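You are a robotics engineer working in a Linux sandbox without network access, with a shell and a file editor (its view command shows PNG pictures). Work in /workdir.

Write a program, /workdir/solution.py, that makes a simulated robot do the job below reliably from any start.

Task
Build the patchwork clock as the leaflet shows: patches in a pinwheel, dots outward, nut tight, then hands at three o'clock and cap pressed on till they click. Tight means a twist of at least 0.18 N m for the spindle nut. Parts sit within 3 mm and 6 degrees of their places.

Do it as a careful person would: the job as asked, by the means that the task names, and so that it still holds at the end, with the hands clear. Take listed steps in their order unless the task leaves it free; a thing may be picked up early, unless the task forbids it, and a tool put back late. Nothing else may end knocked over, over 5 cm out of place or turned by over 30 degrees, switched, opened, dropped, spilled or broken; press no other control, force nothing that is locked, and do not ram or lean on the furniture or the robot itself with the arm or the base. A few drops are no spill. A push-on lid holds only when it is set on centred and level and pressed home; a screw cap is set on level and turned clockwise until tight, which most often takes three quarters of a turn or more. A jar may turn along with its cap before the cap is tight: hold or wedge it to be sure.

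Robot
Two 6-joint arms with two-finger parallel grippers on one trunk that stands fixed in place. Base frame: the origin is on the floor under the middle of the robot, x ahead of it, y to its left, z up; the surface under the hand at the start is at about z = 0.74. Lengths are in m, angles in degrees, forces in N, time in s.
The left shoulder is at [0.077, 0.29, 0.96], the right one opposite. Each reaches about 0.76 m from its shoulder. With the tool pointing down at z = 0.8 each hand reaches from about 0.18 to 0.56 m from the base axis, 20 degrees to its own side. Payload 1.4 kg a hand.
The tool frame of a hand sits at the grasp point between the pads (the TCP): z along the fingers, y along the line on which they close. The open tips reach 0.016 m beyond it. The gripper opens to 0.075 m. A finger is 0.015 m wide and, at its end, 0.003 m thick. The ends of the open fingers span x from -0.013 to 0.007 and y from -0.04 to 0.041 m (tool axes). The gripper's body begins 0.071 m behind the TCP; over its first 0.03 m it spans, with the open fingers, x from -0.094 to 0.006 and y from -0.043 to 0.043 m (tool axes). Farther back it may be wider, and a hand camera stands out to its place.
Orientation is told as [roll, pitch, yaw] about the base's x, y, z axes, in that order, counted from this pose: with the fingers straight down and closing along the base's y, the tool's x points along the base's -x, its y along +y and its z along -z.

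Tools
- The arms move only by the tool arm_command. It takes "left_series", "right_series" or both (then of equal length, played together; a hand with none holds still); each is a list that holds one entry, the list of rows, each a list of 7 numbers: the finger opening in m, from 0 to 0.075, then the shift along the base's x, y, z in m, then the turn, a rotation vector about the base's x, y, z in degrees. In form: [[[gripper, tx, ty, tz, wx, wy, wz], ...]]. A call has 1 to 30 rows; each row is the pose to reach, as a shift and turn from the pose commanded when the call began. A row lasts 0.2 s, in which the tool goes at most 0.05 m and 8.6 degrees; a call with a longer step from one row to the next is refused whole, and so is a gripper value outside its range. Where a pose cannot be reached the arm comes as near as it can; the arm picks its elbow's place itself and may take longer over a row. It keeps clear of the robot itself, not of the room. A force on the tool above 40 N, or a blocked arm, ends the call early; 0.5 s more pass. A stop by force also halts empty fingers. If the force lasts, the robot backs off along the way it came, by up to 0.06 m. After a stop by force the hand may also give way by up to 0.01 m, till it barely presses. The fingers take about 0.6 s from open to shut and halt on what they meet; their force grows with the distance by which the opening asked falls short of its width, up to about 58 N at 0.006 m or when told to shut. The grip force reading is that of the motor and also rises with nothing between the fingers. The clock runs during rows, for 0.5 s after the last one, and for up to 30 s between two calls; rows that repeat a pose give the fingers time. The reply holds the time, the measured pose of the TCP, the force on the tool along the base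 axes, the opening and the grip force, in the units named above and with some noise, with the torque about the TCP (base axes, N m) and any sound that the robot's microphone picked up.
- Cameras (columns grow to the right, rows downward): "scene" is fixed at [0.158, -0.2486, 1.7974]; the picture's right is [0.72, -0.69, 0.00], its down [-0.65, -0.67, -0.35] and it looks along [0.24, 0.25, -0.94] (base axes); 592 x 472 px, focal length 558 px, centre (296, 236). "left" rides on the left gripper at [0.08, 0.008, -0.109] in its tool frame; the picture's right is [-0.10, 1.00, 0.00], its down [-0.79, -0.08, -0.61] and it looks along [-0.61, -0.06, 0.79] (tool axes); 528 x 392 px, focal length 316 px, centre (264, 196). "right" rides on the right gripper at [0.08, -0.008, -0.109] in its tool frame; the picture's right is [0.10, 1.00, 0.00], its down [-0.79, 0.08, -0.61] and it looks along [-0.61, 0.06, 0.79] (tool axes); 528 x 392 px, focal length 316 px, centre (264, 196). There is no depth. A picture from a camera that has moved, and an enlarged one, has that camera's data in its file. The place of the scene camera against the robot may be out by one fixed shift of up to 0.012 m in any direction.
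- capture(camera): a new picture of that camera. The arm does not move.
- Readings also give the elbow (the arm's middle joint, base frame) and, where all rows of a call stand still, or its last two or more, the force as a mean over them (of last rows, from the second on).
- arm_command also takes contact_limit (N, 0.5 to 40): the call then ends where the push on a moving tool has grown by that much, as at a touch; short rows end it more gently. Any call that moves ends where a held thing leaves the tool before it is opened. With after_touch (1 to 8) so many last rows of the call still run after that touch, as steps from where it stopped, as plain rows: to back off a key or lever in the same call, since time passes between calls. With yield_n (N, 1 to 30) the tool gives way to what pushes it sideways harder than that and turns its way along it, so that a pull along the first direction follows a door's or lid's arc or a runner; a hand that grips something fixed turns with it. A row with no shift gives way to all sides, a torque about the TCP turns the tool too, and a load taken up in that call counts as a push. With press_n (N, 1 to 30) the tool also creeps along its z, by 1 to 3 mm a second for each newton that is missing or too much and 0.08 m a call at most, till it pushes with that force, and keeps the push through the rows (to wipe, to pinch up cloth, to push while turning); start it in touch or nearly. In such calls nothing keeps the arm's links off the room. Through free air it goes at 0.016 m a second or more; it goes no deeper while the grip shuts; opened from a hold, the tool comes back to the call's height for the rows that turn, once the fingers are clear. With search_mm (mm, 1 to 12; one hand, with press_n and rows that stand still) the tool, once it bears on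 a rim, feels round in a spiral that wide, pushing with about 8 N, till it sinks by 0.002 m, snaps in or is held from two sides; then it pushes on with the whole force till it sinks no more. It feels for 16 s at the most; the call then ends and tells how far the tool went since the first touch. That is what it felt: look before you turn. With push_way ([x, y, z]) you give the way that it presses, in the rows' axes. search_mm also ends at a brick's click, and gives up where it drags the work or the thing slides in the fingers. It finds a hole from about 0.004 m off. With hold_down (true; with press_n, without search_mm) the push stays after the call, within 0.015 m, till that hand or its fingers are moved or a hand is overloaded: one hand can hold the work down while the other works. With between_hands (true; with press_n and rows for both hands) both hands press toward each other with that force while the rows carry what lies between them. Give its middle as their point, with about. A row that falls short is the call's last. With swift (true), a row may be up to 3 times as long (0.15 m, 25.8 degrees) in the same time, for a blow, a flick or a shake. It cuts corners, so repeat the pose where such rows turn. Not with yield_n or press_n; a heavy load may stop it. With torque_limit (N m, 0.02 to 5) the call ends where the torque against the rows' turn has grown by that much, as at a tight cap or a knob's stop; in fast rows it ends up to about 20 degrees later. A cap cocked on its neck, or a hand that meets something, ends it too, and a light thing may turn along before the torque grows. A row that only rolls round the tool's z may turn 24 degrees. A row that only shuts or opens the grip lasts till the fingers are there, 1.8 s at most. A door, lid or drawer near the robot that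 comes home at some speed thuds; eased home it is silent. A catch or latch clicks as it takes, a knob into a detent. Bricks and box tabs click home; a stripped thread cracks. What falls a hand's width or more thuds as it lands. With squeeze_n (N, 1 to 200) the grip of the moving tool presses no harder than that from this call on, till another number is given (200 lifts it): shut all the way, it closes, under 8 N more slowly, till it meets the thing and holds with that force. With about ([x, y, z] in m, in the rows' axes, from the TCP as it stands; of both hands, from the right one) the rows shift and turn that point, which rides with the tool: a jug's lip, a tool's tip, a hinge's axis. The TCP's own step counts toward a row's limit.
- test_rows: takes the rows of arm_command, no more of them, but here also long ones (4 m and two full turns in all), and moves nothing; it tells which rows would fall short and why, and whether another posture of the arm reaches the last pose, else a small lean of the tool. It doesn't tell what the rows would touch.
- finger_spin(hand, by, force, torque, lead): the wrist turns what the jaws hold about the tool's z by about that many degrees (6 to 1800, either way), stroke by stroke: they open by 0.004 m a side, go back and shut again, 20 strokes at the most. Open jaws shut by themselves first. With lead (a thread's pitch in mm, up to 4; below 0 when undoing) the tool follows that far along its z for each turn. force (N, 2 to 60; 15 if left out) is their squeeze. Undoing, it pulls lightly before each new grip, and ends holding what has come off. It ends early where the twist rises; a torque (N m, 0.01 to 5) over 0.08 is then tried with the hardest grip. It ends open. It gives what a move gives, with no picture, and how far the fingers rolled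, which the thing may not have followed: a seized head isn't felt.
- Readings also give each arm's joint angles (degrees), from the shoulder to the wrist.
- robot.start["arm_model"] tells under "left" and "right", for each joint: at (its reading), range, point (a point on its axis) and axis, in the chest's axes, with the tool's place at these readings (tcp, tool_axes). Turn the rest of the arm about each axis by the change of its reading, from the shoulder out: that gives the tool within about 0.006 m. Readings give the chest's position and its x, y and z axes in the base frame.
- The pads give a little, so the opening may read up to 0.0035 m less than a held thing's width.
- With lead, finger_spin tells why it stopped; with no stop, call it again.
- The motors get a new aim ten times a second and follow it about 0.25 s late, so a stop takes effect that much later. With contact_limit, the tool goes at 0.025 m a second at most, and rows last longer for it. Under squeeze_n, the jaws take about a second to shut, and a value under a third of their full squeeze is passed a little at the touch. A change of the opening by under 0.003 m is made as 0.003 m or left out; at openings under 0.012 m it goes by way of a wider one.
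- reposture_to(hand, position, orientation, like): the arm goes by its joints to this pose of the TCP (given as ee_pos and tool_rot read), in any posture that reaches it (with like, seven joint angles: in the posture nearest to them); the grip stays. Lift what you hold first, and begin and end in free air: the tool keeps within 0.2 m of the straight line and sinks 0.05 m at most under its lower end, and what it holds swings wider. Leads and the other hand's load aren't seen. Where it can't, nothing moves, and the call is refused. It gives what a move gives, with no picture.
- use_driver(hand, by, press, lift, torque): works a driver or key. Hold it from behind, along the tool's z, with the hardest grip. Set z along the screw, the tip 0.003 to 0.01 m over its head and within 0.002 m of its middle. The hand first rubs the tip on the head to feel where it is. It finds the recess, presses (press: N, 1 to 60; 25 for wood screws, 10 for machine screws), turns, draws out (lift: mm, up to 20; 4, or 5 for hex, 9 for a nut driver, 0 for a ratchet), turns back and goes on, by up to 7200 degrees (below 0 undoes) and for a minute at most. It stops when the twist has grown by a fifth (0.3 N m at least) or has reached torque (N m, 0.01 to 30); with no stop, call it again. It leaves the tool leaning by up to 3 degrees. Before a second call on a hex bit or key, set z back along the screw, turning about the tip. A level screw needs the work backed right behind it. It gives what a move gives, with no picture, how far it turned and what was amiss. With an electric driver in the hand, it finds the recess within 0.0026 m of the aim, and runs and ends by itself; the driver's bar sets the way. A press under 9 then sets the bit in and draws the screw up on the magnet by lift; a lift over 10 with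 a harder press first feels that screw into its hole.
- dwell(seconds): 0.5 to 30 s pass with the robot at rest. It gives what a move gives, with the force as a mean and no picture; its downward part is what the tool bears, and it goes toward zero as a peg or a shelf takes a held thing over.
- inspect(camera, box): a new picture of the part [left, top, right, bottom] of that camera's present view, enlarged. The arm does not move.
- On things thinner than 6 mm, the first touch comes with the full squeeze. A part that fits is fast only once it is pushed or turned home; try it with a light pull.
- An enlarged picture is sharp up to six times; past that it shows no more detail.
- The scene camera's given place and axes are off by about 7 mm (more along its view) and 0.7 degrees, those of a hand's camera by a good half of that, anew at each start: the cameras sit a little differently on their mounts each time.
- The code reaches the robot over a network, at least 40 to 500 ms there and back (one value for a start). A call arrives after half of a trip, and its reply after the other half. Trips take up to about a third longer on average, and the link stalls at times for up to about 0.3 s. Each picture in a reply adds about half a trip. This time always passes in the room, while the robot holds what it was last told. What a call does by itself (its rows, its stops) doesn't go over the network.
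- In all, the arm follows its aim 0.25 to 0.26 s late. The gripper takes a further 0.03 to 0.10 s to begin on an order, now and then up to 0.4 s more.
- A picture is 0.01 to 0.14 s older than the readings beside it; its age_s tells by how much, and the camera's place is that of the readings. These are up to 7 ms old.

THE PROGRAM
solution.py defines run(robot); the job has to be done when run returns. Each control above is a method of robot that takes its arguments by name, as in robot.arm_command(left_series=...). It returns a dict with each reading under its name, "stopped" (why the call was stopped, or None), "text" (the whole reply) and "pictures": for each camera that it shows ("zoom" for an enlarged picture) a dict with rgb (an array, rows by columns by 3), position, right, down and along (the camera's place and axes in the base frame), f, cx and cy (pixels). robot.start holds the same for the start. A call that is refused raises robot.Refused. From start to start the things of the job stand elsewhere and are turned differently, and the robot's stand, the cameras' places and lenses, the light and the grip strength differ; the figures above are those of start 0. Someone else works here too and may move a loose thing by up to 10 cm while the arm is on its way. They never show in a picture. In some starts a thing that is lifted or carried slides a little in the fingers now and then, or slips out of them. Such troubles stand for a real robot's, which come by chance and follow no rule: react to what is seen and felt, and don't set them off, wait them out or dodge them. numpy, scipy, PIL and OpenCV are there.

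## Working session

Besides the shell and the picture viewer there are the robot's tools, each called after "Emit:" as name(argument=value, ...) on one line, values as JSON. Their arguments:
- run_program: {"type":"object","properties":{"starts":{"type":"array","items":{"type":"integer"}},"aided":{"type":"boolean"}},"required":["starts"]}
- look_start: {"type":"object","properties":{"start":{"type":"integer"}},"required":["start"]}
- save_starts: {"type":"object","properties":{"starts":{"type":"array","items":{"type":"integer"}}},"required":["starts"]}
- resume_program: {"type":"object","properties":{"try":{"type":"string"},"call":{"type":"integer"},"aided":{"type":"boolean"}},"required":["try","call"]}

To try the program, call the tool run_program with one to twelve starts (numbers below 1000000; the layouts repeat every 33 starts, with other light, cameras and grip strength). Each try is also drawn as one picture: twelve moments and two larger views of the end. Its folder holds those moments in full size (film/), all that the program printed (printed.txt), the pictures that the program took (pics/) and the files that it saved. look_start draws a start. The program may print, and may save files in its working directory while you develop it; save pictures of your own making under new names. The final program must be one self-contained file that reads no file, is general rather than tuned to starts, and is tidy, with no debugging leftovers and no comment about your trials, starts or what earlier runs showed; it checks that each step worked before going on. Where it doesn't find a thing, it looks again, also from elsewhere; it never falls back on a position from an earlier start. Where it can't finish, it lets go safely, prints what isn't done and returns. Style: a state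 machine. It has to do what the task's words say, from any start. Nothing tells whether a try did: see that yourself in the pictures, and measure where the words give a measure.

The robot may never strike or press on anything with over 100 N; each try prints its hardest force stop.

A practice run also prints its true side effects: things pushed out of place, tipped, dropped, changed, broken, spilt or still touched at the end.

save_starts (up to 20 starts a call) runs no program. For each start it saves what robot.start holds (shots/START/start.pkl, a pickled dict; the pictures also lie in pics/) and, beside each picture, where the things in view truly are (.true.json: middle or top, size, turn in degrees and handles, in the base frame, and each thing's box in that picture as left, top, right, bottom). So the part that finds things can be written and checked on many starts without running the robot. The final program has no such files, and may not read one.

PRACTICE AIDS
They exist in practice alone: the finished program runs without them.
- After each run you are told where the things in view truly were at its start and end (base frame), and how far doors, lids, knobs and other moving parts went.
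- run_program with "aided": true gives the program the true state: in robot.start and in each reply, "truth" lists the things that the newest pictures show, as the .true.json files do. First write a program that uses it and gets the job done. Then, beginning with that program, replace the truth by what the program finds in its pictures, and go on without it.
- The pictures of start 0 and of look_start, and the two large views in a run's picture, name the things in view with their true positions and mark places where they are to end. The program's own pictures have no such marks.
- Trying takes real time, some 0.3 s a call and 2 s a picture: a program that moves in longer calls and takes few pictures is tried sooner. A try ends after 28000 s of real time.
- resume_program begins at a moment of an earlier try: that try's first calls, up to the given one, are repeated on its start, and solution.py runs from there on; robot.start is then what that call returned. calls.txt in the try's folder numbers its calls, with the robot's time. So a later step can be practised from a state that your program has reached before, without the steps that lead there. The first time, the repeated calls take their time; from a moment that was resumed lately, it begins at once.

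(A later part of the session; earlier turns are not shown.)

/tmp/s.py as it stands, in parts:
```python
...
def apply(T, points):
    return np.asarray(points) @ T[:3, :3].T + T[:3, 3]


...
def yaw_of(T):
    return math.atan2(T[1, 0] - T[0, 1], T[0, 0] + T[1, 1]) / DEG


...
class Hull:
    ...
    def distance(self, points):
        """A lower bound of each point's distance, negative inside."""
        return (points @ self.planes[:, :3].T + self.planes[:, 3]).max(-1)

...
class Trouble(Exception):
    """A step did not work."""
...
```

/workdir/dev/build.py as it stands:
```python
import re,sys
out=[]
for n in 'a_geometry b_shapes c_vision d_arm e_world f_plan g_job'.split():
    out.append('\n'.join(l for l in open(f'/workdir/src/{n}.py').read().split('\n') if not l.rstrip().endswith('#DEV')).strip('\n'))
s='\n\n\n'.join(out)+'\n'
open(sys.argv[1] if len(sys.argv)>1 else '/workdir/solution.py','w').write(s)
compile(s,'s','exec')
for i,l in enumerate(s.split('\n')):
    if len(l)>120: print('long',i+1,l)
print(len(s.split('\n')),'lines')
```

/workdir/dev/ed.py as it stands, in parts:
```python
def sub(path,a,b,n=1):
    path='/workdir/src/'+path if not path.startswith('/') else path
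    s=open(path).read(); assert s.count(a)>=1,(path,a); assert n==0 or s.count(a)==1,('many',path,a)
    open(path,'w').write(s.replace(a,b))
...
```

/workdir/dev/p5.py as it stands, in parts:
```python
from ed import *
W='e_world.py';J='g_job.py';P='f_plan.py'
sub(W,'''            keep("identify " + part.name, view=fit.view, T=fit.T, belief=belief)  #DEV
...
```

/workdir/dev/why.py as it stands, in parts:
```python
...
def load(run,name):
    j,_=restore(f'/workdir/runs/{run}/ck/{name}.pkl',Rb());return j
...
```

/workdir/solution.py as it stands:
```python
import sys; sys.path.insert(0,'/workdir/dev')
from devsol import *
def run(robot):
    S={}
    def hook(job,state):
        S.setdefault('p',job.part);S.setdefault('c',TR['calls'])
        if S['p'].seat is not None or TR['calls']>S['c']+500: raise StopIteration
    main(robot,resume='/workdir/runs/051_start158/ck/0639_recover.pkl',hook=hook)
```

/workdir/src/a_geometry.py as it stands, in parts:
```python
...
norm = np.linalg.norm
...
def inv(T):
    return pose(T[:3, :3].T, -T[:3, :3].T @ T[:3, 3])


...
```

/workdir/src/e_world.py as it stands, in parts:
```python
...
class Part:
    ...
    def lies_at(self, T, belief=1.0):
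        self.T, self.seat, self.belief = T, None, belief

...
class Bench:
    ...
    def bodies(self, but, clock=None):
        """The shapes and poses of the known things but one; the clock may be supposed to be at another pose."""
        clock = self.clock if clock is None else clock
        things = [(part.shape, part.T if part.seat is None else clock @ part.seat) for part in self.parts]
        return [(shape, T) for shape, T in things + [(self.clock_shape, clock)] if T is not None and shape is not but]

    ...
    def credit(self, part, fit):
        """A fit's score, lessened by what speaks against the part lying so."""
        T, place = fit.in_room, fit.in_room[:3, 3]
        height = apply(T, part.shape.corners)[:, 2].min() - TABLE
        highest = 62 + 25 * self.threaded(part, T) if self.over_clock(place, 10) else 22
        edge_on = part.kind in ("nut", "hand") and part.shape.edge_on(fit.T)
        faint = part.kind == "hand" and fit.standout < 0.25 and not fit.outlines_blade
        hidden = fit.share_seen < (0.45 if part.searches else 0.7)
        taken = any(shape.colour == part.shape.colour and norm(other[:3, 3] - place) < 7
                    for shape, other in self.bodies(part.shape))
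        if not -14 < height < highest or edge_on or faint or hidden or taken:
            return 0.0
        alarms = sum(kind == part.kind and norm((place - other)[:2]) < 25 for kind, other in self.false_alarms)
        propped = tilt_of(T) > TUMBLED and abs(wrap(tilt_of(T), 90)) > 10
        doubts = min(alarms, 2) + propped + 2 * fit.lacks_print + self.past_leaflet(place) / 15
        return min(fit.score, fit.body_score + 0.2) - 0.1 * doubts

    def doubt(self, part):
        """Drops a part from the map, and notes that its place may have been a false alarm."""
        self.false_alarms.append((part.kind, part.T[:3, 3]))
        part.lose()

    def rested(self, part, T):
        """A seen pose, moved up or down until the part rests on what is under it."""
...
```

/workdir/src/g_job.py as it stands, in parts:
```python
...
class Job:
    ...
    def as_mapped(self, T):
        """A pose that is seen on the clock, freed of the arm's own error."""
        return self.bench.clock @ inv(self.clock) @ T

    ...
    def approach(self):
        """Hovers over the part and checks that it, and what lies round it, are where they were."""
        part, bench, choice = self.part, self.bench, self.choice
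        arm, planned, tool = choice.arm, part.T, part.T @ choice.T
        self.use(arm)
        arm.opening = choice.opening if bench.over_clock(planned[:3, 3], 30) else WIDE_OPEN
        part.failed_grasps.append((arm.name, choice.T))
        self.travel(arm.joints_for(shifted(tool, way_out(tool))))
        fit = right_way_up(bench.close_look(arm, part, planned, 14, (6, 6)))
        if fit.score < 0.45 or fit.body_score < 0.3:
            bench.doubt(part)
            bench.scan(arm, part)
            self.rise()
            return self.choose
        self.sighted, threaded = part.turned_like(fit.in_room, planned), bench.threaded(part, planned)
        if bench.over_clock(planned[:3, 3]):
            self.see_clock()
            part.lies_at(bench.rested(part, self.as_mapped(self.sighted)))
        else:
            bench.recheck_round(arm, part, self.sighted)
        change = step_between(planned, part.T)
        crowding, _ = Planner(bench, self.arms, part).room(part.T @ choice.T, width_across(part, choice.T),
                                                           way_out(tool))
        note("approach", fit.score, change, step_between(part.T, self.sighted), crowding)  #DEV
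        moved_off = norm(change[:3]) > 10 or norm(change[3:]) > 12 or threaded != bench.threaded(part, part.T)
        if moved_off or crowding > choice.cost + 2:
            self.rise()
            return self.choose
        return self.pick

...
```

View /workdir/dev/m1.png

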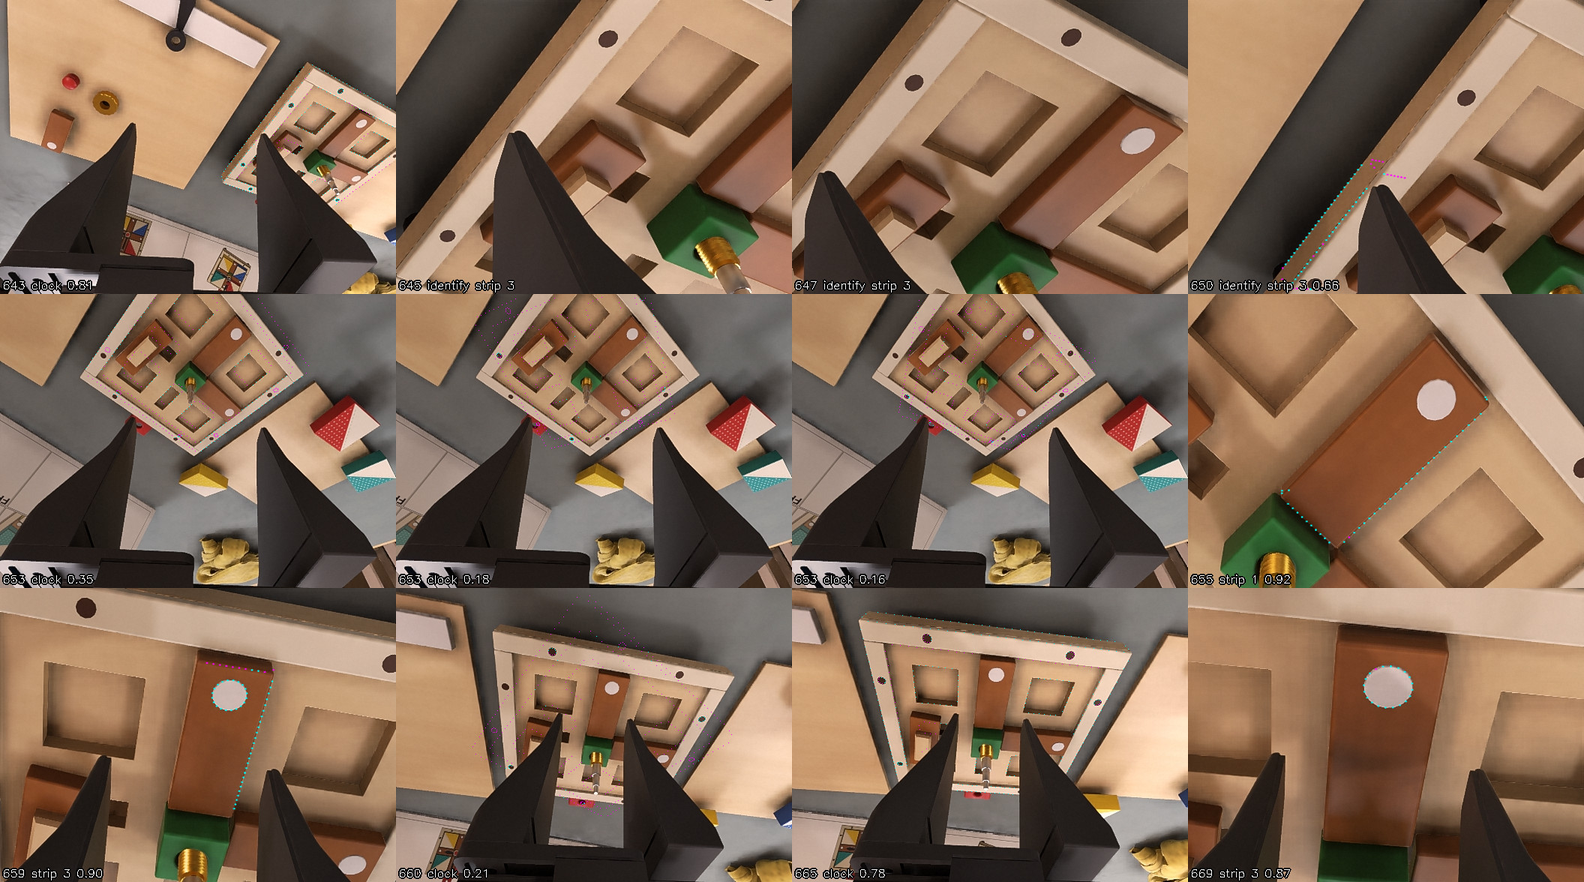

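```bash
cd /workdir && cat dev/why.py | head -30; ls runs/053_start158/ck | head -12; cat dev/ed.py; cat src/c_vision.py
```

```text
from tum import *
import f_plan,collections,json,glob
def load(run,name):
    j,_=restore(f'/workdir/runs/{run}/ck/{name}.pkl',Rb());return j
if __name__=='__main__':
  for run,name in (('045_start151','0649_plan'),('045_start153','0484_plan'),('045_start155','0803_plan')):
    j=load(run,name);p=j.part;print(run,p.name,p.T[:3,3].round(),tilt_of(p.T))
    P=Planner(j.bench,j.arms,p)
    for arm in j.arms:
        up = max((sign * axis for axis in (X, Y, Z) for sign in (1, -1)), key=lambda axis: p.T[2, :3] @ axis)
        lying = pose(turn_onto(Z, up), p.hub - up * p.tips)
        for az in range(0,360,90):
            o=[]
            for pitch in (-60,-50,-42,-25,0,15,30,42,50,60,70):
                T=p.T@lying@grasp_pose(p,az,pitch);q=inverse(arm.side,T)
                if q is None: o.append('far');continue
                if arm.joints_for(T) is None: o.append('j'+str(np.flatnonzero((q<LOWEST)|(q>HIGHEST))).strip('[]').replace(' ',''));continue
                s=strain(arm,T,True);s2=strain(arm,shifted(T,way_out(T)));r=P.room(T,width_across(p,inv(p.T)@T),way_out(T))[0]
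                o.append(f'{s:.0f}/{s2:.0f}/{r:.0f}'+('L' if j.bench.near_leaflet(apply(T,gripper_corners(66))) else ''))
            print(' ',arm.name,az,o)
  names=collections.Counter();L=[]
  for f in sorted(glob.glob('/workdir/shots/*/pics/*scene.true.json')+glob.glob('/workdir/shots/*/*scene.true.json')):
    t=json.load(open(f));t=t if isinstance(t,list) else t['things'];d={x['name']:x for x in t};names.update(d.keys())
    k=[n for n in d if 'leaf' in n or 'instr' in n]
    if k: L.append((d[k[0]]['centre'],d[k[0]]['size'],d[k[0]]['yaw'],d['clock parts board']['centre'],d['patch board']['centre']))
  print(names)
  for l in L[:12]: print(l)
0639_recover.pkl
0640_choose.pkl
0640_find.pkl
0650_plan.pkl
0650_review.pkl
0650_verify.pkl
0656_approach.pkl
0656_choose.pkl
0656_plan.pkl
0656_verify.pkl
0661_approach.pkl
0661_choose.pkl
def sub(path,a,b,n=1):
    path='/workdir/src/'+path if not path.startswith('/') else path
    s=open(path).read(); assert s.count(a)>=1,(path,a); assert n==0 or s.count(a)==1,('many',path,a)
    open(path,'w').write(s.replace(a,b))
def between(path,a,b,new):
    path='/workdir/src/'+path if not path.startswith('/') else path
    s=open(path).read(); i=s.index(a); j=s.index(b,i+1) if b else len(s)
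    open(path,'w').write(s[:i]+new+s[j:])
from b_shapes import *  #DEV


# ---------------------------------------------------------------- seeing

# Range of hue, weights of log red, green and blue that give the strength, and its least value.
COLOURS = {
    "red": ((-25, 10), (1, -1, 0), 0.45),
    "glossy red": ((-25, 30), (1, -1, 0), 0.3),
    "brown": ((8, 31), (2, -2, 0), 0.5),
    "brass": ((22, 60), (0.4, 0.4, -0.8), 0.5),
    "yellow": ((38, 64), (0, 1, -1), 0.5),
    "green": ((95, 157), (-1, 1, 0), 0.25),
    "teal": ((158, 200), (-1, 1, 0), 0.35),
    "blue": ((205, 245), (-1, 0, 1), 0.45),
}
BLACKEST_OTHER = 0.62
MOST_TINT = 1.0


def sample(image, pixels):
    pixels = pixels.astype(np.float32)
    return cv2.remap(image, pixels[..., 0], pixels[..., 1], cv2.INTER_LINEAR, borderMode=cv2.BORDER_REPLICATE)


class View:
    """A picture, the camera's pose in the room, and the bodies that hide things from it."""

    def __init__(self, picture, camera, gripper):
        self.rgb = np.ascontiguousarray(picture["rgb"], np.uint8)
        self.image = cv2.GaussianBlur(self.rgb.astype(np.float32), (0, 0), 0.8)
        self.f, self.centre = picture["f"], np.array([picture["cx"], picture["cy"]]) - 0.5
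        self.size = np.array(self.rgb.shape[1::-1])
        self.camera, self.gripper, self.blockers = camera, gripper, gripper
        self._strengths = {}

    def behind(self, hulls):
        """The same view, allowing for more bodies of the room that hide things."""
        view, into_camera = copy.copy(self), inv(self.camera)
        view.blockers = self.gripper + [hull.moved(into_camera) for hull in hulls]
        return view

    def project(self, points):
        return self.f * points[..., :2] / np.maximum(points[..., 2:], 1.0) + self.centre

    def rays(self, pixels):
        flat = (np.asarray(pixels, float) - self.centre) / self.f
        return unit(np.concatenate([flat, np.ones_like(flat[..., :1])], -1))

    def on_level(self, pixels, z):
        """Where the pixels' rays meet the level z of the room."""
        rays, eye = self.rays(pixels) @ self.camera[:3, :3].T, self.camera[:3, 3]
        return eye + rays * (z - eye[2]) / np.minimum(rays[..., 2:], -1e-3)

    def contains(self, pixels, margin=4):
        return ((pixels > margin) & (pixels < self.size - 1 - margin)).all(-1)

    def strength(self, colour):
        """How strongly each pixel shows a colour, and the least that a thing of that colour shows."""
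        if colour not in self._strengths:
            if colour in COLOURS:
                (low, high), weights, least = COLOURS[colour]
                hue = cv2.cvtColor(self.image, cv2.COLOR_RGB2HSV)[..., 0]
                gate = np.clip(((high - low) / 2 + 3 - np.abs(wrap(hue - (low + high) / 2))) / 3, 0, 1)
                value = gate * cv2.transform(cv2.log(self.image + 10), np.array([weights], np.float32))
            elif colour == "black":
                red, green, blue = cv2.split(cv2.log((self.image + 10) / 265))
                lightest = np.maximum(red, green)
                tint = np.maximum(lightest, blue) - np.minimum(np.minimum(red, green), blue)
                value, least = -lightest * np.clip((MOST_TINT - tint) / 0.4, 0.2, 1), BLACKEST_OTHER
            else:
                value, least = cv2.log((self.image[..., 0] + 10) / 265), -1.6
            self._strengths[colour] = value, least
        return self._strengths[colour]

    def paint(self, canvas, corners, value, origin=(0, 0), scale=1.0):
        pixels = np.clip((self.project(corners) - origin) * scale, -2e4, 2e4)
        cv2.fillConvexPoly(canvas, cv2.convexHull(np.rint(pixels * 8).astype(np.int32)), value, shift=3)

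    def hidden(self):
        if "hidden" not in self._strengths:
            mask = np.zeros(self.rgb.shape[:2], np.uint8)
            for hull in self.gripper:
                self.paint(mask, hull.corners, 1)
            self._strengths["hidden"] = cv2.dilate(mask, np.ones((int(self.f / 70) | 1,) * 2, np.uint8)) > 0
        return self._strengths["hidden"]

    def shows(self, points):
        """Whether each point of the room is in the picture and not behind the gripper."""
        pixels = self.project(apply(inv(self.camera), points))
        column, row = np.clip(pixels, 0, self.size - 1).astype(int).T
        return self.contains(pixels) & ~self.hidden()[row, column]

    def colour_at(self, colour, points):
        strength, least = self.strength(colour)
        return sample(strength, self.project(apply(inv(self.camera), points))[None])[0] > least

    def draw(self, shape, T, origin, scale, size):
        """A small picture of the labels that the shape would show."""
        canvas, eye = np.zeros((size, size), np.uint8), inv(T)[:3, 3]
        order = range(len(shape.pieces))
        for i in order if eye[2] > 0 else reversed(order):
            self.paint(canvas, apply(T, shape.pieces[i].corners), shape.labels[i], origin, scale)
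        for corners, normal, label in shape.marks:
            if label == LIGHT and (eye - corners[0]) @ normal > 0:
                self.paint(canvas, apply(T, corners), label, origin, scale)
        return canvas


class Edges:
    """The edges of a shape at a pose, each matched to the likeliest edge of the picture near it."""

    def __init__(self, view, shape, T, reach):
        points, tangent, out, kind, weight, glossy = shape.visible_edges(T)
        pixels = view.project(points)
        rays, distance = unit(points), norm(points, axis=1)
        keep = view.contains(pixels) & (first_hit(view.blockers, rays, 0.5) > distance)
        if shape.colour == "black":
            on_black = np.isfinite(first_hit([hull for hull in view.blockers if hull.black], rays, 0.5))
            kind = np.where(on_black, CREASE, kind)
        self.share_seen = weight[keep].sum() / max(weight.sum(), 1e-9)
        self.points, self.pixels, self.kind, self.weight = points[keep], pixels[keep], kind[keep], weight[keep]
        along = unit(view.project(self.points + 0.1 * tangent[keep]) - self.pixels)
        self.normal = along[:, ::-1] * (1, -1)
        outward = view.project(self.points + 0.1 * out[keep]) - self.pixels
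        self.normal *= np.where((self.normal * outward).sum(1) < 0, -1, 1)[:, None]
        self.offset, self.quality, self.coloured = np.zeros((3, len(self.points)))
        if len(self.points):
            self._match(view, shape.edge_colour, along, glossy[keep], reach)

    def _match(self, view, colour, along, glossy, reach):
        window = int(np.clip(reach / 2.5, 3, 8))
        steps = np.arange(-reach - window, reach + window + 1)
        line = self.pixels[:, None] + steps[:, None] * self.normal[:, None]
        profile = sum(sample(view.image, line + k * along[:, None]) for k in (-1.2, 0, 1.2)) / 3
        slope = norm(np.gradient(profile, axis=1), axis=2)
        middle = np.arange(window, len(steps) - window)

        def sides(values):
            total = np.cumsum(np.pad(values, ((0, 0), (1, 0))), axis=1)
            return ((total[:, middle] - total[:, middle - window]) / window,
                    (total[:, middle + window + 1] - total[:, middle + 1]) / window)

        strength, least = view.strength(colour)
        inner, outer = sides(sample(strength, line))
        light_in, light_out = sides(np.log(profile.min(2) + 10))
        peak, kind = slope[:, middle], self.kind[:, None]
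        own = np.clip((inner - least) / 0.15 + 1, 0, 1)
        own_beyond, step = outer > least - 0.1, 4 * peak / (norm(profile[:, middle], axis=2) + 15)
        contrast = np.select([kind == OUTLINE, kind == LIGHT_INSIDE, kind == DARK_INSIDE],
                             [own * (inner - outer), light_in - light_out, light_out - light_in],
                             own * own_beyond * step)
        sheen = glossy[:, None] * (1 - own) * np.clip((np.exp(light_in) - 90) / 30, 0, 1)
        contrast = np.maximum(contrast, sheen * (own_beyond | (kind == OUTLINE)) * np.minimum(step, 0.1))
        quality = np.tanh(contrast / 0.25) * np.clip((peak - 1.0) / 3, 0, 1)
        quality *= (peak >= slope[:, middle - 1]) & (peak > slope[:, middle + 1])
        best = (quality * np.sqrt(peak) * np.exp(-(steps[middle] / reach) ** 2)).argmax(1)
        rows, at = np.arange(len(best)), middle[best]
        before, here, after = (slope[rows, at + k] for k in (-1, 0, 1))
        self.offset = steps[at] + np.clip((after - before) / np.maximum(4 * here - 2 * (before + after), 1e-6), -1, 1)
        self.quality, self.coloured = quality[rows, best], own[rows, best]

    def jacobian(self, view, origin):
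        """Pixels of offset for each millimetre and degree of a step of the pose."""
        depth = self.points[:, 2:]
        shift = np.c_[self.normal, -(self.normal * self.points[:, :2] / depth).sum(1)] * view.f / depth
        return np.c_[shift, np.cross(self.points - origin, shift) * DEG]

    def score(self, tolerance, among=True):
        weight = among * self.weight * np.where(self.kind == CREASE, 0.4, 1)
        found = weight * np.minimum(self.quality / 0.25, 1) * np.exp(-(self.offset / tolerance) ** 2 / 2)
        pale = found @ ((self.kind <= CREASE) & (self.coloured < 0.3))
        sure = found.sum() - pale
        return (sure + min(0.8 * pale, 2 * sure)) / (weight.sum() + 2)


class Fit:
    """The pose of a shape in a camera's frame, refined on the edges of the picture."""

    def __init__(self, view, shape, T, slack, spread=(30, 30)):
        """Searches up to slack millimetres from T; spread is how far it is likely to be shifted and turned."""
        self.view, self.shape, self.start = view, shape, T
        scale = view.f / max(T[2, 3], 30)
        stiffness = np.diag(np.repeat(spread, 3) ** -2.0)
        if shape.bladed and shape.edge_on(T):
            stiffness[3:, 3:] += 10 * np.outer(T[:3, 2], T[:3, 2])
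        reach, self.noise = min(slack * scale, 45), 0.35 + shape.roughness * scale
        last = max(3, int(3 * self.noise))
        reaches = []
        while reach > last:
            reaches.append(int(reach))
            reach *= 0.7
        for reach in reaches + [last] * 3:
            edges = Edges(view, shape, T, reach)
            J, pull, step = edges.jacobian(view, T[:3, 3]), step_between(T, self.start), np.zeros(6)
            for width in np.geomspace(reach * 0.6, max(reach / 6, self.noise), 4):
                weight = edges.weight * edges.quality / (1 + ((edges.offset - J @ step) / width / 1.5) ** 2) ** 2
                weighted = J.T * weight / (2 * width) ** 2
                self.information = weighted @ J
                step = np.linalg.solve(self.information + stiffness, weighted @ edges.offset + stiffness @ pull)
            T = stepped(T, step / max(1, norm(step[3:]) / 10))
        self.T, self.edges = T, Edges(view, shape, T, last)
        self.score, self.share_seen = self.edges.score(1.5 * self.noise), self.edges.share_seen
        if shape.bladed and shape.edge_on(T):
            # Only the two ends of its hub tell a hand that is seen edge-on from any dark line.
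            ends = np.abs(self.edges.normal @ unit(T[:2, 2])) < 0.3
            self.score *= min(self.edges.score(2.5 * self.noise, ends) + 0.15, 1)

    @property
    def in_room(self):
        return self.view.camera @ self.T

    @cached_property
    def on_body(self):
        return self.shape.pieces[-1].moved(self.T).distance(self.edges.points) < 1

    @property
    def body_score(self):
        """The score without the blade of a hand, which any dark line can feign."""
        return self.edges.score(1.5 * self.noise, self.on_body)

    @property
    def shows_blade(self):
        return (~self.on_body).sum() > 12 and self.edges.score(1.5 * self.noise, ~self.on_body) > 0.45

    @property
    def outlines_blade(self):
        """Whether the blade's whole outline is found, point and all."""
        return self.edges.score(1.5 * self.noise, ~self.on_body & (self.edges.kind == OUTLINE)) > 0.85

    @property
    def lacks_print(self):
        return print_agreement(self.view, self.shape, self.T) < 0.33

    @property
    def shows_top(self):
        return self.T[:3, 2] @ self.T[:3, 3] < 0

    @property
    def shows_hole(self):
        """Whether the face that is turned to the camera is dark in its middle."""
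        rings = [at_height(circle(radius), 2 * self.shape.middle[2] * self.shows_top) for radius in (1, 4.5)]
        inner, outer = sample(self.view.image[..., 0], self.view.project(apply(self.T, rings)))
        return np.percentile(inner, 30) < 0.6 * np.percentile(outer, 30)

    @property
    def standout(self):
        """By how much the body shows its colour more strongly than most of what lies round it."""
        corners = self.view.project(apply(self.T, self.shape.pieces[-1].corners))
        spokes = cv2.convexHull(corners.astype(np.float32))[:, 0] - corners.mean(0)
        strength, _ = self.view.strength(self.shape.colour)
        rings = sample(strength, corners.mean(0) + np.multiply.outer((0.3, 0.55, 0.8, 1.25, 1.45), spokes))
        return np.percentile(np.median(rings[:3]) - rings[3:].min(0), 30)


def spots(view, colour, level, smallest, largest):
    """The places, at a level of the room, of the sharply bounded spots of a colour and a size in mm2."""
    strength, least = view.strength(colour)
    sharpness = cv2.morphologyEx(strength, cv2.MORPH_GRADIENT, np.ones((3, 3), np.uint8)) * ~view.hidden()
    found = []
    for threshold in least + np.arange(0, 1.5 if colour == "black" else 0.75, 0.12):
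        mask = ((strength > threshold) & ~view.hidden()).astype(np.uint8)
        for contour in cv2.findContours(mask, cv2.RETR_LIST, cv2.CHAIN_APPROX_NONE)[0]:
            area, rim = -cv2.contourArea(contour, True), contour[:, 0]
            if area > 12:
                place = view.on_level(rim.mean(0), level)
                if smallest < area * (apply(inv(view.camera), place)[2] / view.f) ** 2 < largest:
                    found.append((np.percentile(sharpness[rim[:, 1], rim[:, 0]], [20, 50]).mean(), place))
    kept = []
    for clearness, place in sorted(found, key=lambda entry: -entry[0]):
        if clearness > 0.12 and all(norm(place - other) > 18 for other in kept):
            kept.append(place)
    return kept


def edge_field(strength, seen, faint):
    """A field whose sum over a region tells how well sharp edges enclose it."""
    slope_y, slope_x = np.gradient(cv2.GaussianBlur(strength, (0, 0), 1))
    steepness = np.hypot(slope_x, slope_y)
    gain = seen * steepness / (steepness ** 2 + faint ** 2)
    return -np.gradient(slope_x * gain, axis=1) - np.gradient(slope_y * gain, axis=0)


def guesses(view, shape, place, rotations):
    """For each rotation, the pose near a place of the room whose outline fits best; the likeliest first."""
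    size, centre = 48, shape.middle
    place = apply(inv(view.camera), place)
    scale = size * place[2] / (view.f * 1.15 * shape.span)
    origin = view.project(place) - size / 2 / scale
    crop = np.c_[np.eye(2) * 3 * scale, 1 + 3 * (size / 2 - origin * scale)]
    strength, least = view.strength(shape.colour)
    strength = cv2.warpAffine(strength, crop, (6 * size, 6 * size), borderMode=cv2.BORDER_REPLICATE)
    seen = cv2.warpAffine((~view.hidden()).astype(np.uint8), crop, (6 * size, 6 * size))
    field = edge_field(strength, seen * (cv2.dilate(strength, np.ones((7, 7))) > least), 0.04)
    field = cv2.GaussianBlur(cv2.resize(field, (2 * size, 2 * size), interpolation=cv2.INTER_AREA), (0, 0), 0.6)
    found = []
    for R in rotations:
        R = view.camera[:3, :3].T @ R
        T = pose(R, place - R @ centre)
        drawn = (view.draw(shape, T, origin - 1 / (3 * scale), 3 * scale, 3 * size) == BODY).astype(np.float32)
        drawn = cv2.resize(drawn, (size, size), interpolation=cv2.INTER_AREA)
        _, match, _, at = cv2.minMaxLoc(cv2.matchTemplate(field, drawn, cv2.TM_CCORR))
        shift = np.r_[(np.array(at) - size / 2) / scale * place[2] / view.f, 0]
        found.append((match / (np.hypot(*np.gradient(drawn)).sum() + 1) ** 0.6, shifted(T, shift)))
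    return [T for _, T in sorted(found, key=lambda entry: -entry[0])]


def followed(view, shape, T, slack, spread=(6, 3)):
    """A fit near a pose in the room; the search is widened up to the slack if a narrow one fails."""
    T = inv(view.camera) @ T
    fit = Fit(view, shape, T, min(slack, 5), spread)
    if slack > 5:
        for shift in at_height(circle(0.7 * slack, 8), 0):
            if fit.score < 0.55:
                fit = max(fit, Fit(view, shape, shifted(T, shift), 5, spread), key=by_score)
    return fit


def better(fit, other):
    """The other fit if it is clearly better, and not just for taking more of its edges to be hidden."""
    return other if other.score * min(other.share_seen / max(fit.share_seen, 0.01), 1) > fit.score + 0.03 else fit


def polished(fit):
    """The best of a fit and of new fits begun near it."""
    upward, tilts = fit.T[:3, 2], [(3, np.r_[0, 0, 0, 7 * axis]) for axis in (X, -X, Y, -Y)]
    shifts = [(4, np.r_[shift * upward, 0, 0, 0]) for shift in (6, -6)]
    for slack, step in [(6, np.zeros(6)), *shifts, *tilts, (1.5, np.zeros(6))]:
        if fit.score < 0.85:
            fit = better(fit, Fit(fit.view, fit.shape, stepped(fit.T, step), slack))
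    return turned_by_print(fit) if fit.shape.faces else fit


def turned_by_print(fit):
    """Of the poses that have the same outline as a fit, the one that the print or the tenon clearly speaks for."""
    flips = [np.eye(4), pose(rx(180), Z * fit.shape.corners[:, 2].max())]
    turns = [pose(rz(yaw)) @ flip for flip in flips for yaw in range(0, 360, fit.shape.outline_symmetry)]
    agreement = np.nan_to_num([print_agreement(fit.view, fit.shape, fit.T @ T) - 0.2 * (T[2, 2] < 0) for T in turns])
    if agreement.max() > max(agreement[0], 0.05) + 0.25:
        note("  print turned", agreement)  #DEV
        return Fit(fit.view, fit.shape, fit.T @ turns[agreement.argmax()], 3)
    return fit


def right_way_up(fit):
    """Sets right the fit of a cap or a hand, which look much the same on their other face."""
    if fit.shape.blind_hole and not fit.shape.edge_on(fit.T) and fit.shows_hole == fit.shows_top:
        return Fit(fit.view, fit.shape, fit.T @ pose(rx(180), 2 * fit.shape.middle), 2)
    if fit.shape.bladed:
        T = fit.in_room
        flat = inv(fit.view.camera) @ pose(rz(math.atan2(T[1, 0], T[0, 0]) / DEG), apply(T, Z) - Z)
        for start, spread in ((fit.T @ pose(rx(180), 2 * Z), 30), (flat, 3)):
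            fit = better(fit, Fit(fit.view, fit.shape, start, 4, (30, spread)))
    return fit


def print_agreement(view, shape, T):
    """The correlation of the picture's lightness with a shape's print or tenon at a pose; nan if neither shows."""
    for normal, points, light in shape.faces:
        points = apply(T, points)
        pixels = view.project(points)
        seen = view.contains(pixels) & (first_hit(view.blockers, unit(points), 1) > norm(points, axis=1))
        if unit(points.mean(0)) @ T[:3, :3] @ normal < -0.2 and min(seen[light].sum(), seen[~light].sum()) > 8:
            colours = sample(view.image, pixels[None])[0][seen]
            covariance = np.cov(2 * colours.min(1) - colours.max(1), light[seen])
            return covariance[0, 1] / math.sqrt((covariance[0, 0] + 50) * (covariance[1, 1] + 0.005))
    return math.nan


def fused(T, fits):
    """The pose near T of a carrier, from fits of things that ride on it, each with its play in the carrier's axes."""
    information, pull, axes = np.diag([0.01] * 3 + [0.2] * 3), np.zeros(6), np.kron(np.eye(2), T[:3, :3])
    for fit, play in fits:
        lever = np.eye(6)
        lever[:3, 3:] = np.cross(np.eye(3), fit.start[:3, 3] - T[:3, 3]).T * DEG
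        depth = np.r_[unit(fit.T[:3, 3]), 0, 0, 0] * norm(play[:3])
        doubt = axes * play ** 2 @ axes.T + np.outer(depth, depth)
        weight = lever.T @ np.linalg.solve(np.eye(6) + fit.information @ doubt, fit.information)
        information, pull = information + weight @ lever, pull + weight @ step_between(fit.start, fit.T)
    return stepped(T, np.linalg.solve(information, pull))


def by_score(fit):
    return fit.score


def dark_dots(view):
    """The pixels of small dark dots on a light ground."""
    grey = view.image[..., 0]
    ground = cv2.morphologyEx(grey, cv2.MORPH_CLOSE, np.ones((15, 15), np.uint8))
    mask = ((grey < 0.72 * ground) & (ground > 110) & ~view.hidden()).astype(np.uint8)
    _, _, boxes, middles = cv2.connectedComponentsWithStats(mask)
    width, height, area = boxes[:, 2:].T
    return middles[(area > 2) & (area > 0.45 * width * height) & (np.maximum(width, height) < 16)]


def clock_guesses(view):
    """Poses of the clock, but for a number of quarter turns, that suit the dots in a view."""
    pixels = dark_dots(view)
    places = view.on_level(pixels, CLOCK_FLOOR + RIM_DOTS[0, 2])
    pixels, seen = pixels[on_bench(places)], places[on_bench(places), :2] @ (1, 1j)
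    model, found = RIM_DOTS[:, :2] @ (1, 1j), {}
    for (a, b), (i, j) in itertools.product(itertools.permutations(seen, 2), [(0, 1), (1, 2), (0, 2), (1, 3)]):
        factor = (b - a) / (model[j] - model[i])
        if 0.85 < abs(factor) < 1.15:
            gaps = np.abs((a + (model - model[i]) * factor)[:, None] - seen)
            near = gaps.min(1) < 9
            if near.sum() >= 4:
                found[frozenset(gaps.argmin(1)[near])] = RIM_DOTS[near], pixels[gaps.argmin(1)[near]]
    for points, matched in sorted(found.values(), key=lambda entry: -len(entry[0]))[:4]:
        flat = (matched - view.centre) / view.f
        _, vectors, shifts, _ = cv2.solvePnPGeneric(points, flat, np.eye(3), None, flags=cv2.SOLVEPNP_IPPE)
        for vector, shift in zip(vectors, shifts):
            T = view.camera @ pose(turn(vector.ravel() / DEG), shift.ravel())
            if tilt_of(T) < 14 and abs(T[2, 3] - CLOCK_FLOOR) < 50:
                yield T


def on_bench(points):
    """Whether points lie over the part of the table that is in front of the leaflet."""
    return (points[..., 0] > 160) & (points[..., 0] < 720) & (np.abs(points[..., 1]) < 580)
```

```bash
cd /workdir/dev && python3 - <<'E'
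from why import *
for n in ('0640_find','0650_plan','0656_plan','0661_plan'):
    j=load('053_start158',n);b=j.bench
    print(n,b.clock[:3,3].round(1),yaw_of(b.clock))
    for p in b.parts[:5]:
        print('  ',p.name,None if p.T is None else p.T[:3,3].round(1), None if p.seat is None else (b.clock@p.seat)[:3,3].round(1))
E
grep -n "def levelled" -A8 ../src/*.py
```

```text
0640_find [451.  -18.7 769.9] -2.3707563258699116
   centre square None [451.  -18.7 769.9]
   strip 1 None [410.5 -17.  769.9]
   strip 2 None [452.7  21.8 769.9]
   strip 3 None None
   strip 4 [ 545.4 -309.6  752. ] None
0650_plan [449.9 -19.9 768.6] -2.3632077901107627
   centre square None [449.9 -19.9 768.6]
   strip 1 None [409.4 -18.3 768.6]
   strip 2 None [451.5  20.5 768.6]
   strip 3 [407.  -23.7 774.1] None
   strip 4 [ 545.4 -309.6  752. ] None
0656_plan [455.  -19.4 769.9] -2.6919079825084884
   centre square None [455.  -19.4 769.9]
   strip 1 None [414.5 -17.5 769.9]
   strip 2 None [456.9  21.  769.9]
   strip 3 [407.  -23.7 774.1] None
   strip 4 [ 545.4 -309.6  752. ] None
0661_plan [448.9 -17.3 769.2] -2.296619606498802
   centre square None [448.9 -17.3 769.2]
   strip 1 None [408.4 -15.6 769.2]
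   strip 2 None [450.5  23.2 769.2]
   strip 3 [407.  -16.3 771. ] None
   strip 4 [ 545.4 -309.6  752. ] None
../src/a_geometry.py:106:def levelled(T):
../src/a_geometry.py-107-    return pose(rz(yaw_of(T)), T[:3, 3])
../src/a_geometry.py-108-
../src/a_geometry.py-109-
../src/a_geometry.py-110-def rectangle(half_x, half_y, x=0.0, y=0.0):
../src/a_geometry.py-111-    return np.array([(1, 1), (-1, 1), (-1, -1), (1, -1)]) * (half_x, half_y) + (x, y)
../src/a_geometry.py-112-
../src/a_geometry.py-113-
../src/a_geometry.py-114-def circle(radius, count=20, x=0.0, y=0.0):
```

```bash
cd /workdir/dev && grep -n "class Hull" -A45 ../src/b_shapes.py | grep -n "def distance" -A4; python3 - <<'E'
from ed import *
sub('e_world.py','''        taken = any(shape.colour == part.shape.colour and norm(other[:3, 3] - place) < 7
                    for shape, other in self.bodies(part.shape))
        if not -14 < height < highest or edge_on or faint or hidden or taken:
''','''        if not -14 < height < highest or edge_on or faint or hidden or self.mistaken(part, T):
''')
sub('e_world.py','''    def doubt(self, part):
''','''    def mistaken(self, part, T):
        """Whether another part of the same colour is known to be where a part seems to be."""
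        return any(shape.colour == part.shape.colour
                   and shape.pieces[-1].distance(apply(inv(other) @ T, part.hub[None]))[0] < 3
                   for shape, other in self.bodies(part.shape))

    def doubt(self, part):
''')
sub('g_job.py','''            part.lies_at(bench.rested(part, self.as_mapped(self.sighted)))
        else:
''','''            part.lies_at(bench.rested(part, self.as_mapped(self.sighted)))
            if bench.mistaken(part, part.T):
                bench.doubt(part)
                raise Trouble(f"another part was taken for the {part.name}")
        else:
''')
E
cd .. && dev/rs 051_start158 0639_recover 500
```

```text
(no output)
```

Emit:
resume_program(try="051_start158", call=639, aided=true)

```text
start 158: the program ran to its end; ended at 892 s after 136 calls; force stops 0; side effects: none; picture: runs/054_start158/film.png
truly, at the start (base frame, m): clock board middle [0.462, -0.004, 0.782], turned -91.0 degrees; clock patch middle [0.37, 0.185, 0.758], turned -82.0 degrees; clock patch middle [0.384, 0.301, 0.758], turned -5.0 degrees; clock patch middle [0.574, 0.136, 0.756], turned -174.0 degrees; clock patch middle [0.522, 0.275, 0.758], turned -11.0 degrees; hour strip middle [0.55, -0.146, 0.753], turned -90.0 degrees; hour strip middle [0.576, -0.207, 0.753], turned 129.0 degrees; hour strip middle [0.437, -0.17, 0.753], turned 89.0 degrees; hour strip middle [0.555, -0.29, 0.753], turned -98.0 degrees; centre square middle [0.493, -0.127, 0.755], turned -21.0 degrees; spindle nut middle [0.497, -0.248, 0.75], turned 86.0 degrees; hour hand middle [0.384, -0.206, 0.758], turned -176.0 degrees; minute hand middle [0.296, -0.265, 0.744], turned 18.0 degrees; spindle cap middle [0.487, -0.285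, 0.752], turned -123.0 degrees; clock parts board middle [0.48, -0.23, 0.746], turned -90.0 degrees; patch board middle [0.465, 0.215, 0.743], turned -90.0 degrees
truly, at the end (base frame, m): clock board middle [0.463, -0.005, 0.782], turned -90.0 degrees; clock patch middle [0.37, 0.185, 0.758], turned -82.0 degrees; clock patch middle [0.384, 0.301, 0.758], turned -5.0 degrees; clock patch middle [0.574, 0.136, 0.756], turned -174.0 degrees; clock patch middle [0.522, 0.275, 0.758], turned -11.0 degrees; hour strip middle [0.41, -0.004, 0.771], turned 90.0 degrees; hour strip middle [0.451, 0.036, 0.771], turned -1.0 degrees; hour strip middle [0.45, -0.045, 0.771], turned 180.0 degrees; hour strip middle [0.555, -0.29, 0.753], turned -98.0 degrees; centre square middle [0.451, -0.005, 0.779], turned 89.0 degrees; spindle nut middle [0.497, -0.248, 0.75], turned 86.0 degrees; minute hand middle [0.296, -0.265, 0.744], turned 18.0 degrees; spindle cap middle [0.487, -0.285, 0.752], turned -123.0 degrees; clock parts board middle [0.48, -0.23, 0.746], turned -90.0 degrees; patch board middle [0.465, 0.215, 0.743], turned -90.0 degrees; clock leaflet middle [0.779, -0.078, 0.873], turned -98.0 degrees
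```

```bash
cd /workdir && grep -n "def distance" -A5 src/*.py; dev/tr 054_start158 0 5000 'PART|TROUBLE|RESULT|plan |staging|righting' 150 | head -20; dev/tr 051_start159 600 1250 'PART|TROUBLE|RESULT|DROP|TRUE' 150 | head -70; ls runs/051_start159/ck | grep recover
```

```text
src/a_geometry.py:139:    def distance(self, points):
src/a_geometry.py-140-        """A lower bound of each point's distance, negative inside."""
src/a_geometry.py-141-        return (points @ self.planes[:, :3].T + self.planes[:, 3]).max(-1)
src/a_geometry.py-142-
src/a_geometry.py-143-    def entry(self, rays, margin=0.0):
src/a_geometry.py-144-        """How far from the origin each unit ray enters the body; infinite for a miss."""
[640] PART strip 3 2
[676] STATE plan t 743.00
[680] RESULT centre square True 0.59 0.57 [1.94 0.57 -2.4 1.08 -1.23 -1.75]
[681] RESULT strip 1 True 0.85 1.00 [0.07 -0.1 -0.13 0.33 -0.37 0.08]
[682] RESULT strip 2 True 0.88 0.84 [-0.05 -0.06 0.74 0.44 1.39 0.09]
[682] PART strip 3 3
[682] STATE plan t 752.50
[682] plan right 14.53 open 72.00 [0. -5.06 -9.99] q [20.82 38.72 104.02 10.26 40.03 49.11] pitch -138.00
[697] staging none
[697] righting right 10.79 open 75.00 [280.26 -80.45 758.05]
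[704] PART strip 3 4
[708] STATE plan t 797.40
[708] plan left 6.62 open 38.60 [0.5 -0. 17.3] q [-52.63 52.79 78.3 50.92 1.04 89.36] pitch 0.00
[722] staging left 0.16 open 38.73 [280. -80. 746.]
[729] PART strip 3 5
[729] STATE plan t 837.80
[729] plan right 0.13 open 38.60 [0.26 0. 17.89] q [49.2 29.03 120.52 23.02 5.92 37.46] pitch 6.00
[774] RESULT strip 3 True 0.90 0.90 [-0.23 -0.22 0.33 0.16 0.49 0.09]
[605] RESULT strip 1 True 0.94 0.90 [-0.2 0.23 0.38 -0.18 -0.23 0.23]
[605] PART strip 2 1
[642] PART strip 2 2
[666] DROPPED strip 2 [372.81 132.22 900.52]
[666] TROUBLE practice drop
[667] PART strip 2 3
[694] PART strip 2 4
[730] TROUBLE the strip 2 is not in the fingers
[732] PART strip 2 5
[785] TRUE square 0.00 clock -88.00 strip 2 before insert
[797] RESULT strip 2 True 0.84 0.90 [-0.31 -0. 0.02 -0.43 0.71 -0.26]
[797] PART strip 3 1
[832] DROPPED strip 3 [458.01 -40.12 885.14]
[832] TROUBLE practice drop
[833] PART strip 3 2
[848] PART strip 3 3
[906] TRUE square -1.00 clock -87.00 strip 3 before carry
[925] TRUE square 0.00 clock -88.00 strip 3 before align
[931] RESULT strip 3 True 0.93 0.90 [-0.4 -0.08 0.39 0.17 0.48 0.08]
[931] PART strip 4 1
[953] PART strip 4 2
[1003] TRUE square -1.00 clock -87.00 strip 4 before release
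[1009] RESULT strip 4 True 0.96 0.78 [-0.72 0.33 0.85 0.09 0.13 -0.01]
[1009] PART red patch 1
[1063] TRUE square 0.00 clock -88.00 red patch before insert
[1082] RESULT red patch True 0.88 0.88 [0.41 0.07 0.41 -0. -0.12 -0.03]
[1082] PART teal patch 1
[1101] DROPPED teal patch [575.37 236.95 887.68]
[1101] TROUBLE practice drop
[1102] PART teal patch 2
0246_recover.pkl
0666_recover.pkl
0730_recover.pkl
0832_recover.pkl
1101_recover.pkl
```

```bash
cd /workdir && python3 dev/build.py && wc -l solution.py && python3 -c "import ast,sys;ast.parse(open('solution.py').read())" && grep -n "note(\|show(\|keep(\|checkpoint\|DEV" solution.py; python3 -m pyflakes solution.py 2>/dev/null | head; tar czf src_ctx12b.tgz src dev/*.py dev/rs dev/tr; cp solution.py dev/sol_055.py; cat dev/st.py
```

```text
2548 lines
2547 solution.py
import sys,glob,re
for d in sorted(glob.glob('/workdir/runs/'+sys.argv[1]+'*')):
    parts=[('-',0)];tr=[];v='';st='';last=0
    for l in open(d+'/trace.txt'):
        m=re.match(r'\[(\d+)\] (.*)',l)
        if not m: continue
        last=n=int(m[1]);t=m[2].split()
        if not t: continue
        if t[0]=='STATE': st=t[1]
        if t[0]=='PART':
            nm=t[1][:3] if t[1]!='strip' else 'st'+t[2]
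            if nm!=parts[-1][0]: parts.append((nm,n))
        if t[0]=='TROUBLE': tr.append(f'{n}:{st}')
        if t[0]=='VERDICT': v=m[2]
    print(d.split('start')[1],' '.join(f'{a}@{n}' for a,n in parts[1:]),'end',last,'|',' '.join(tr),'|',v)
```

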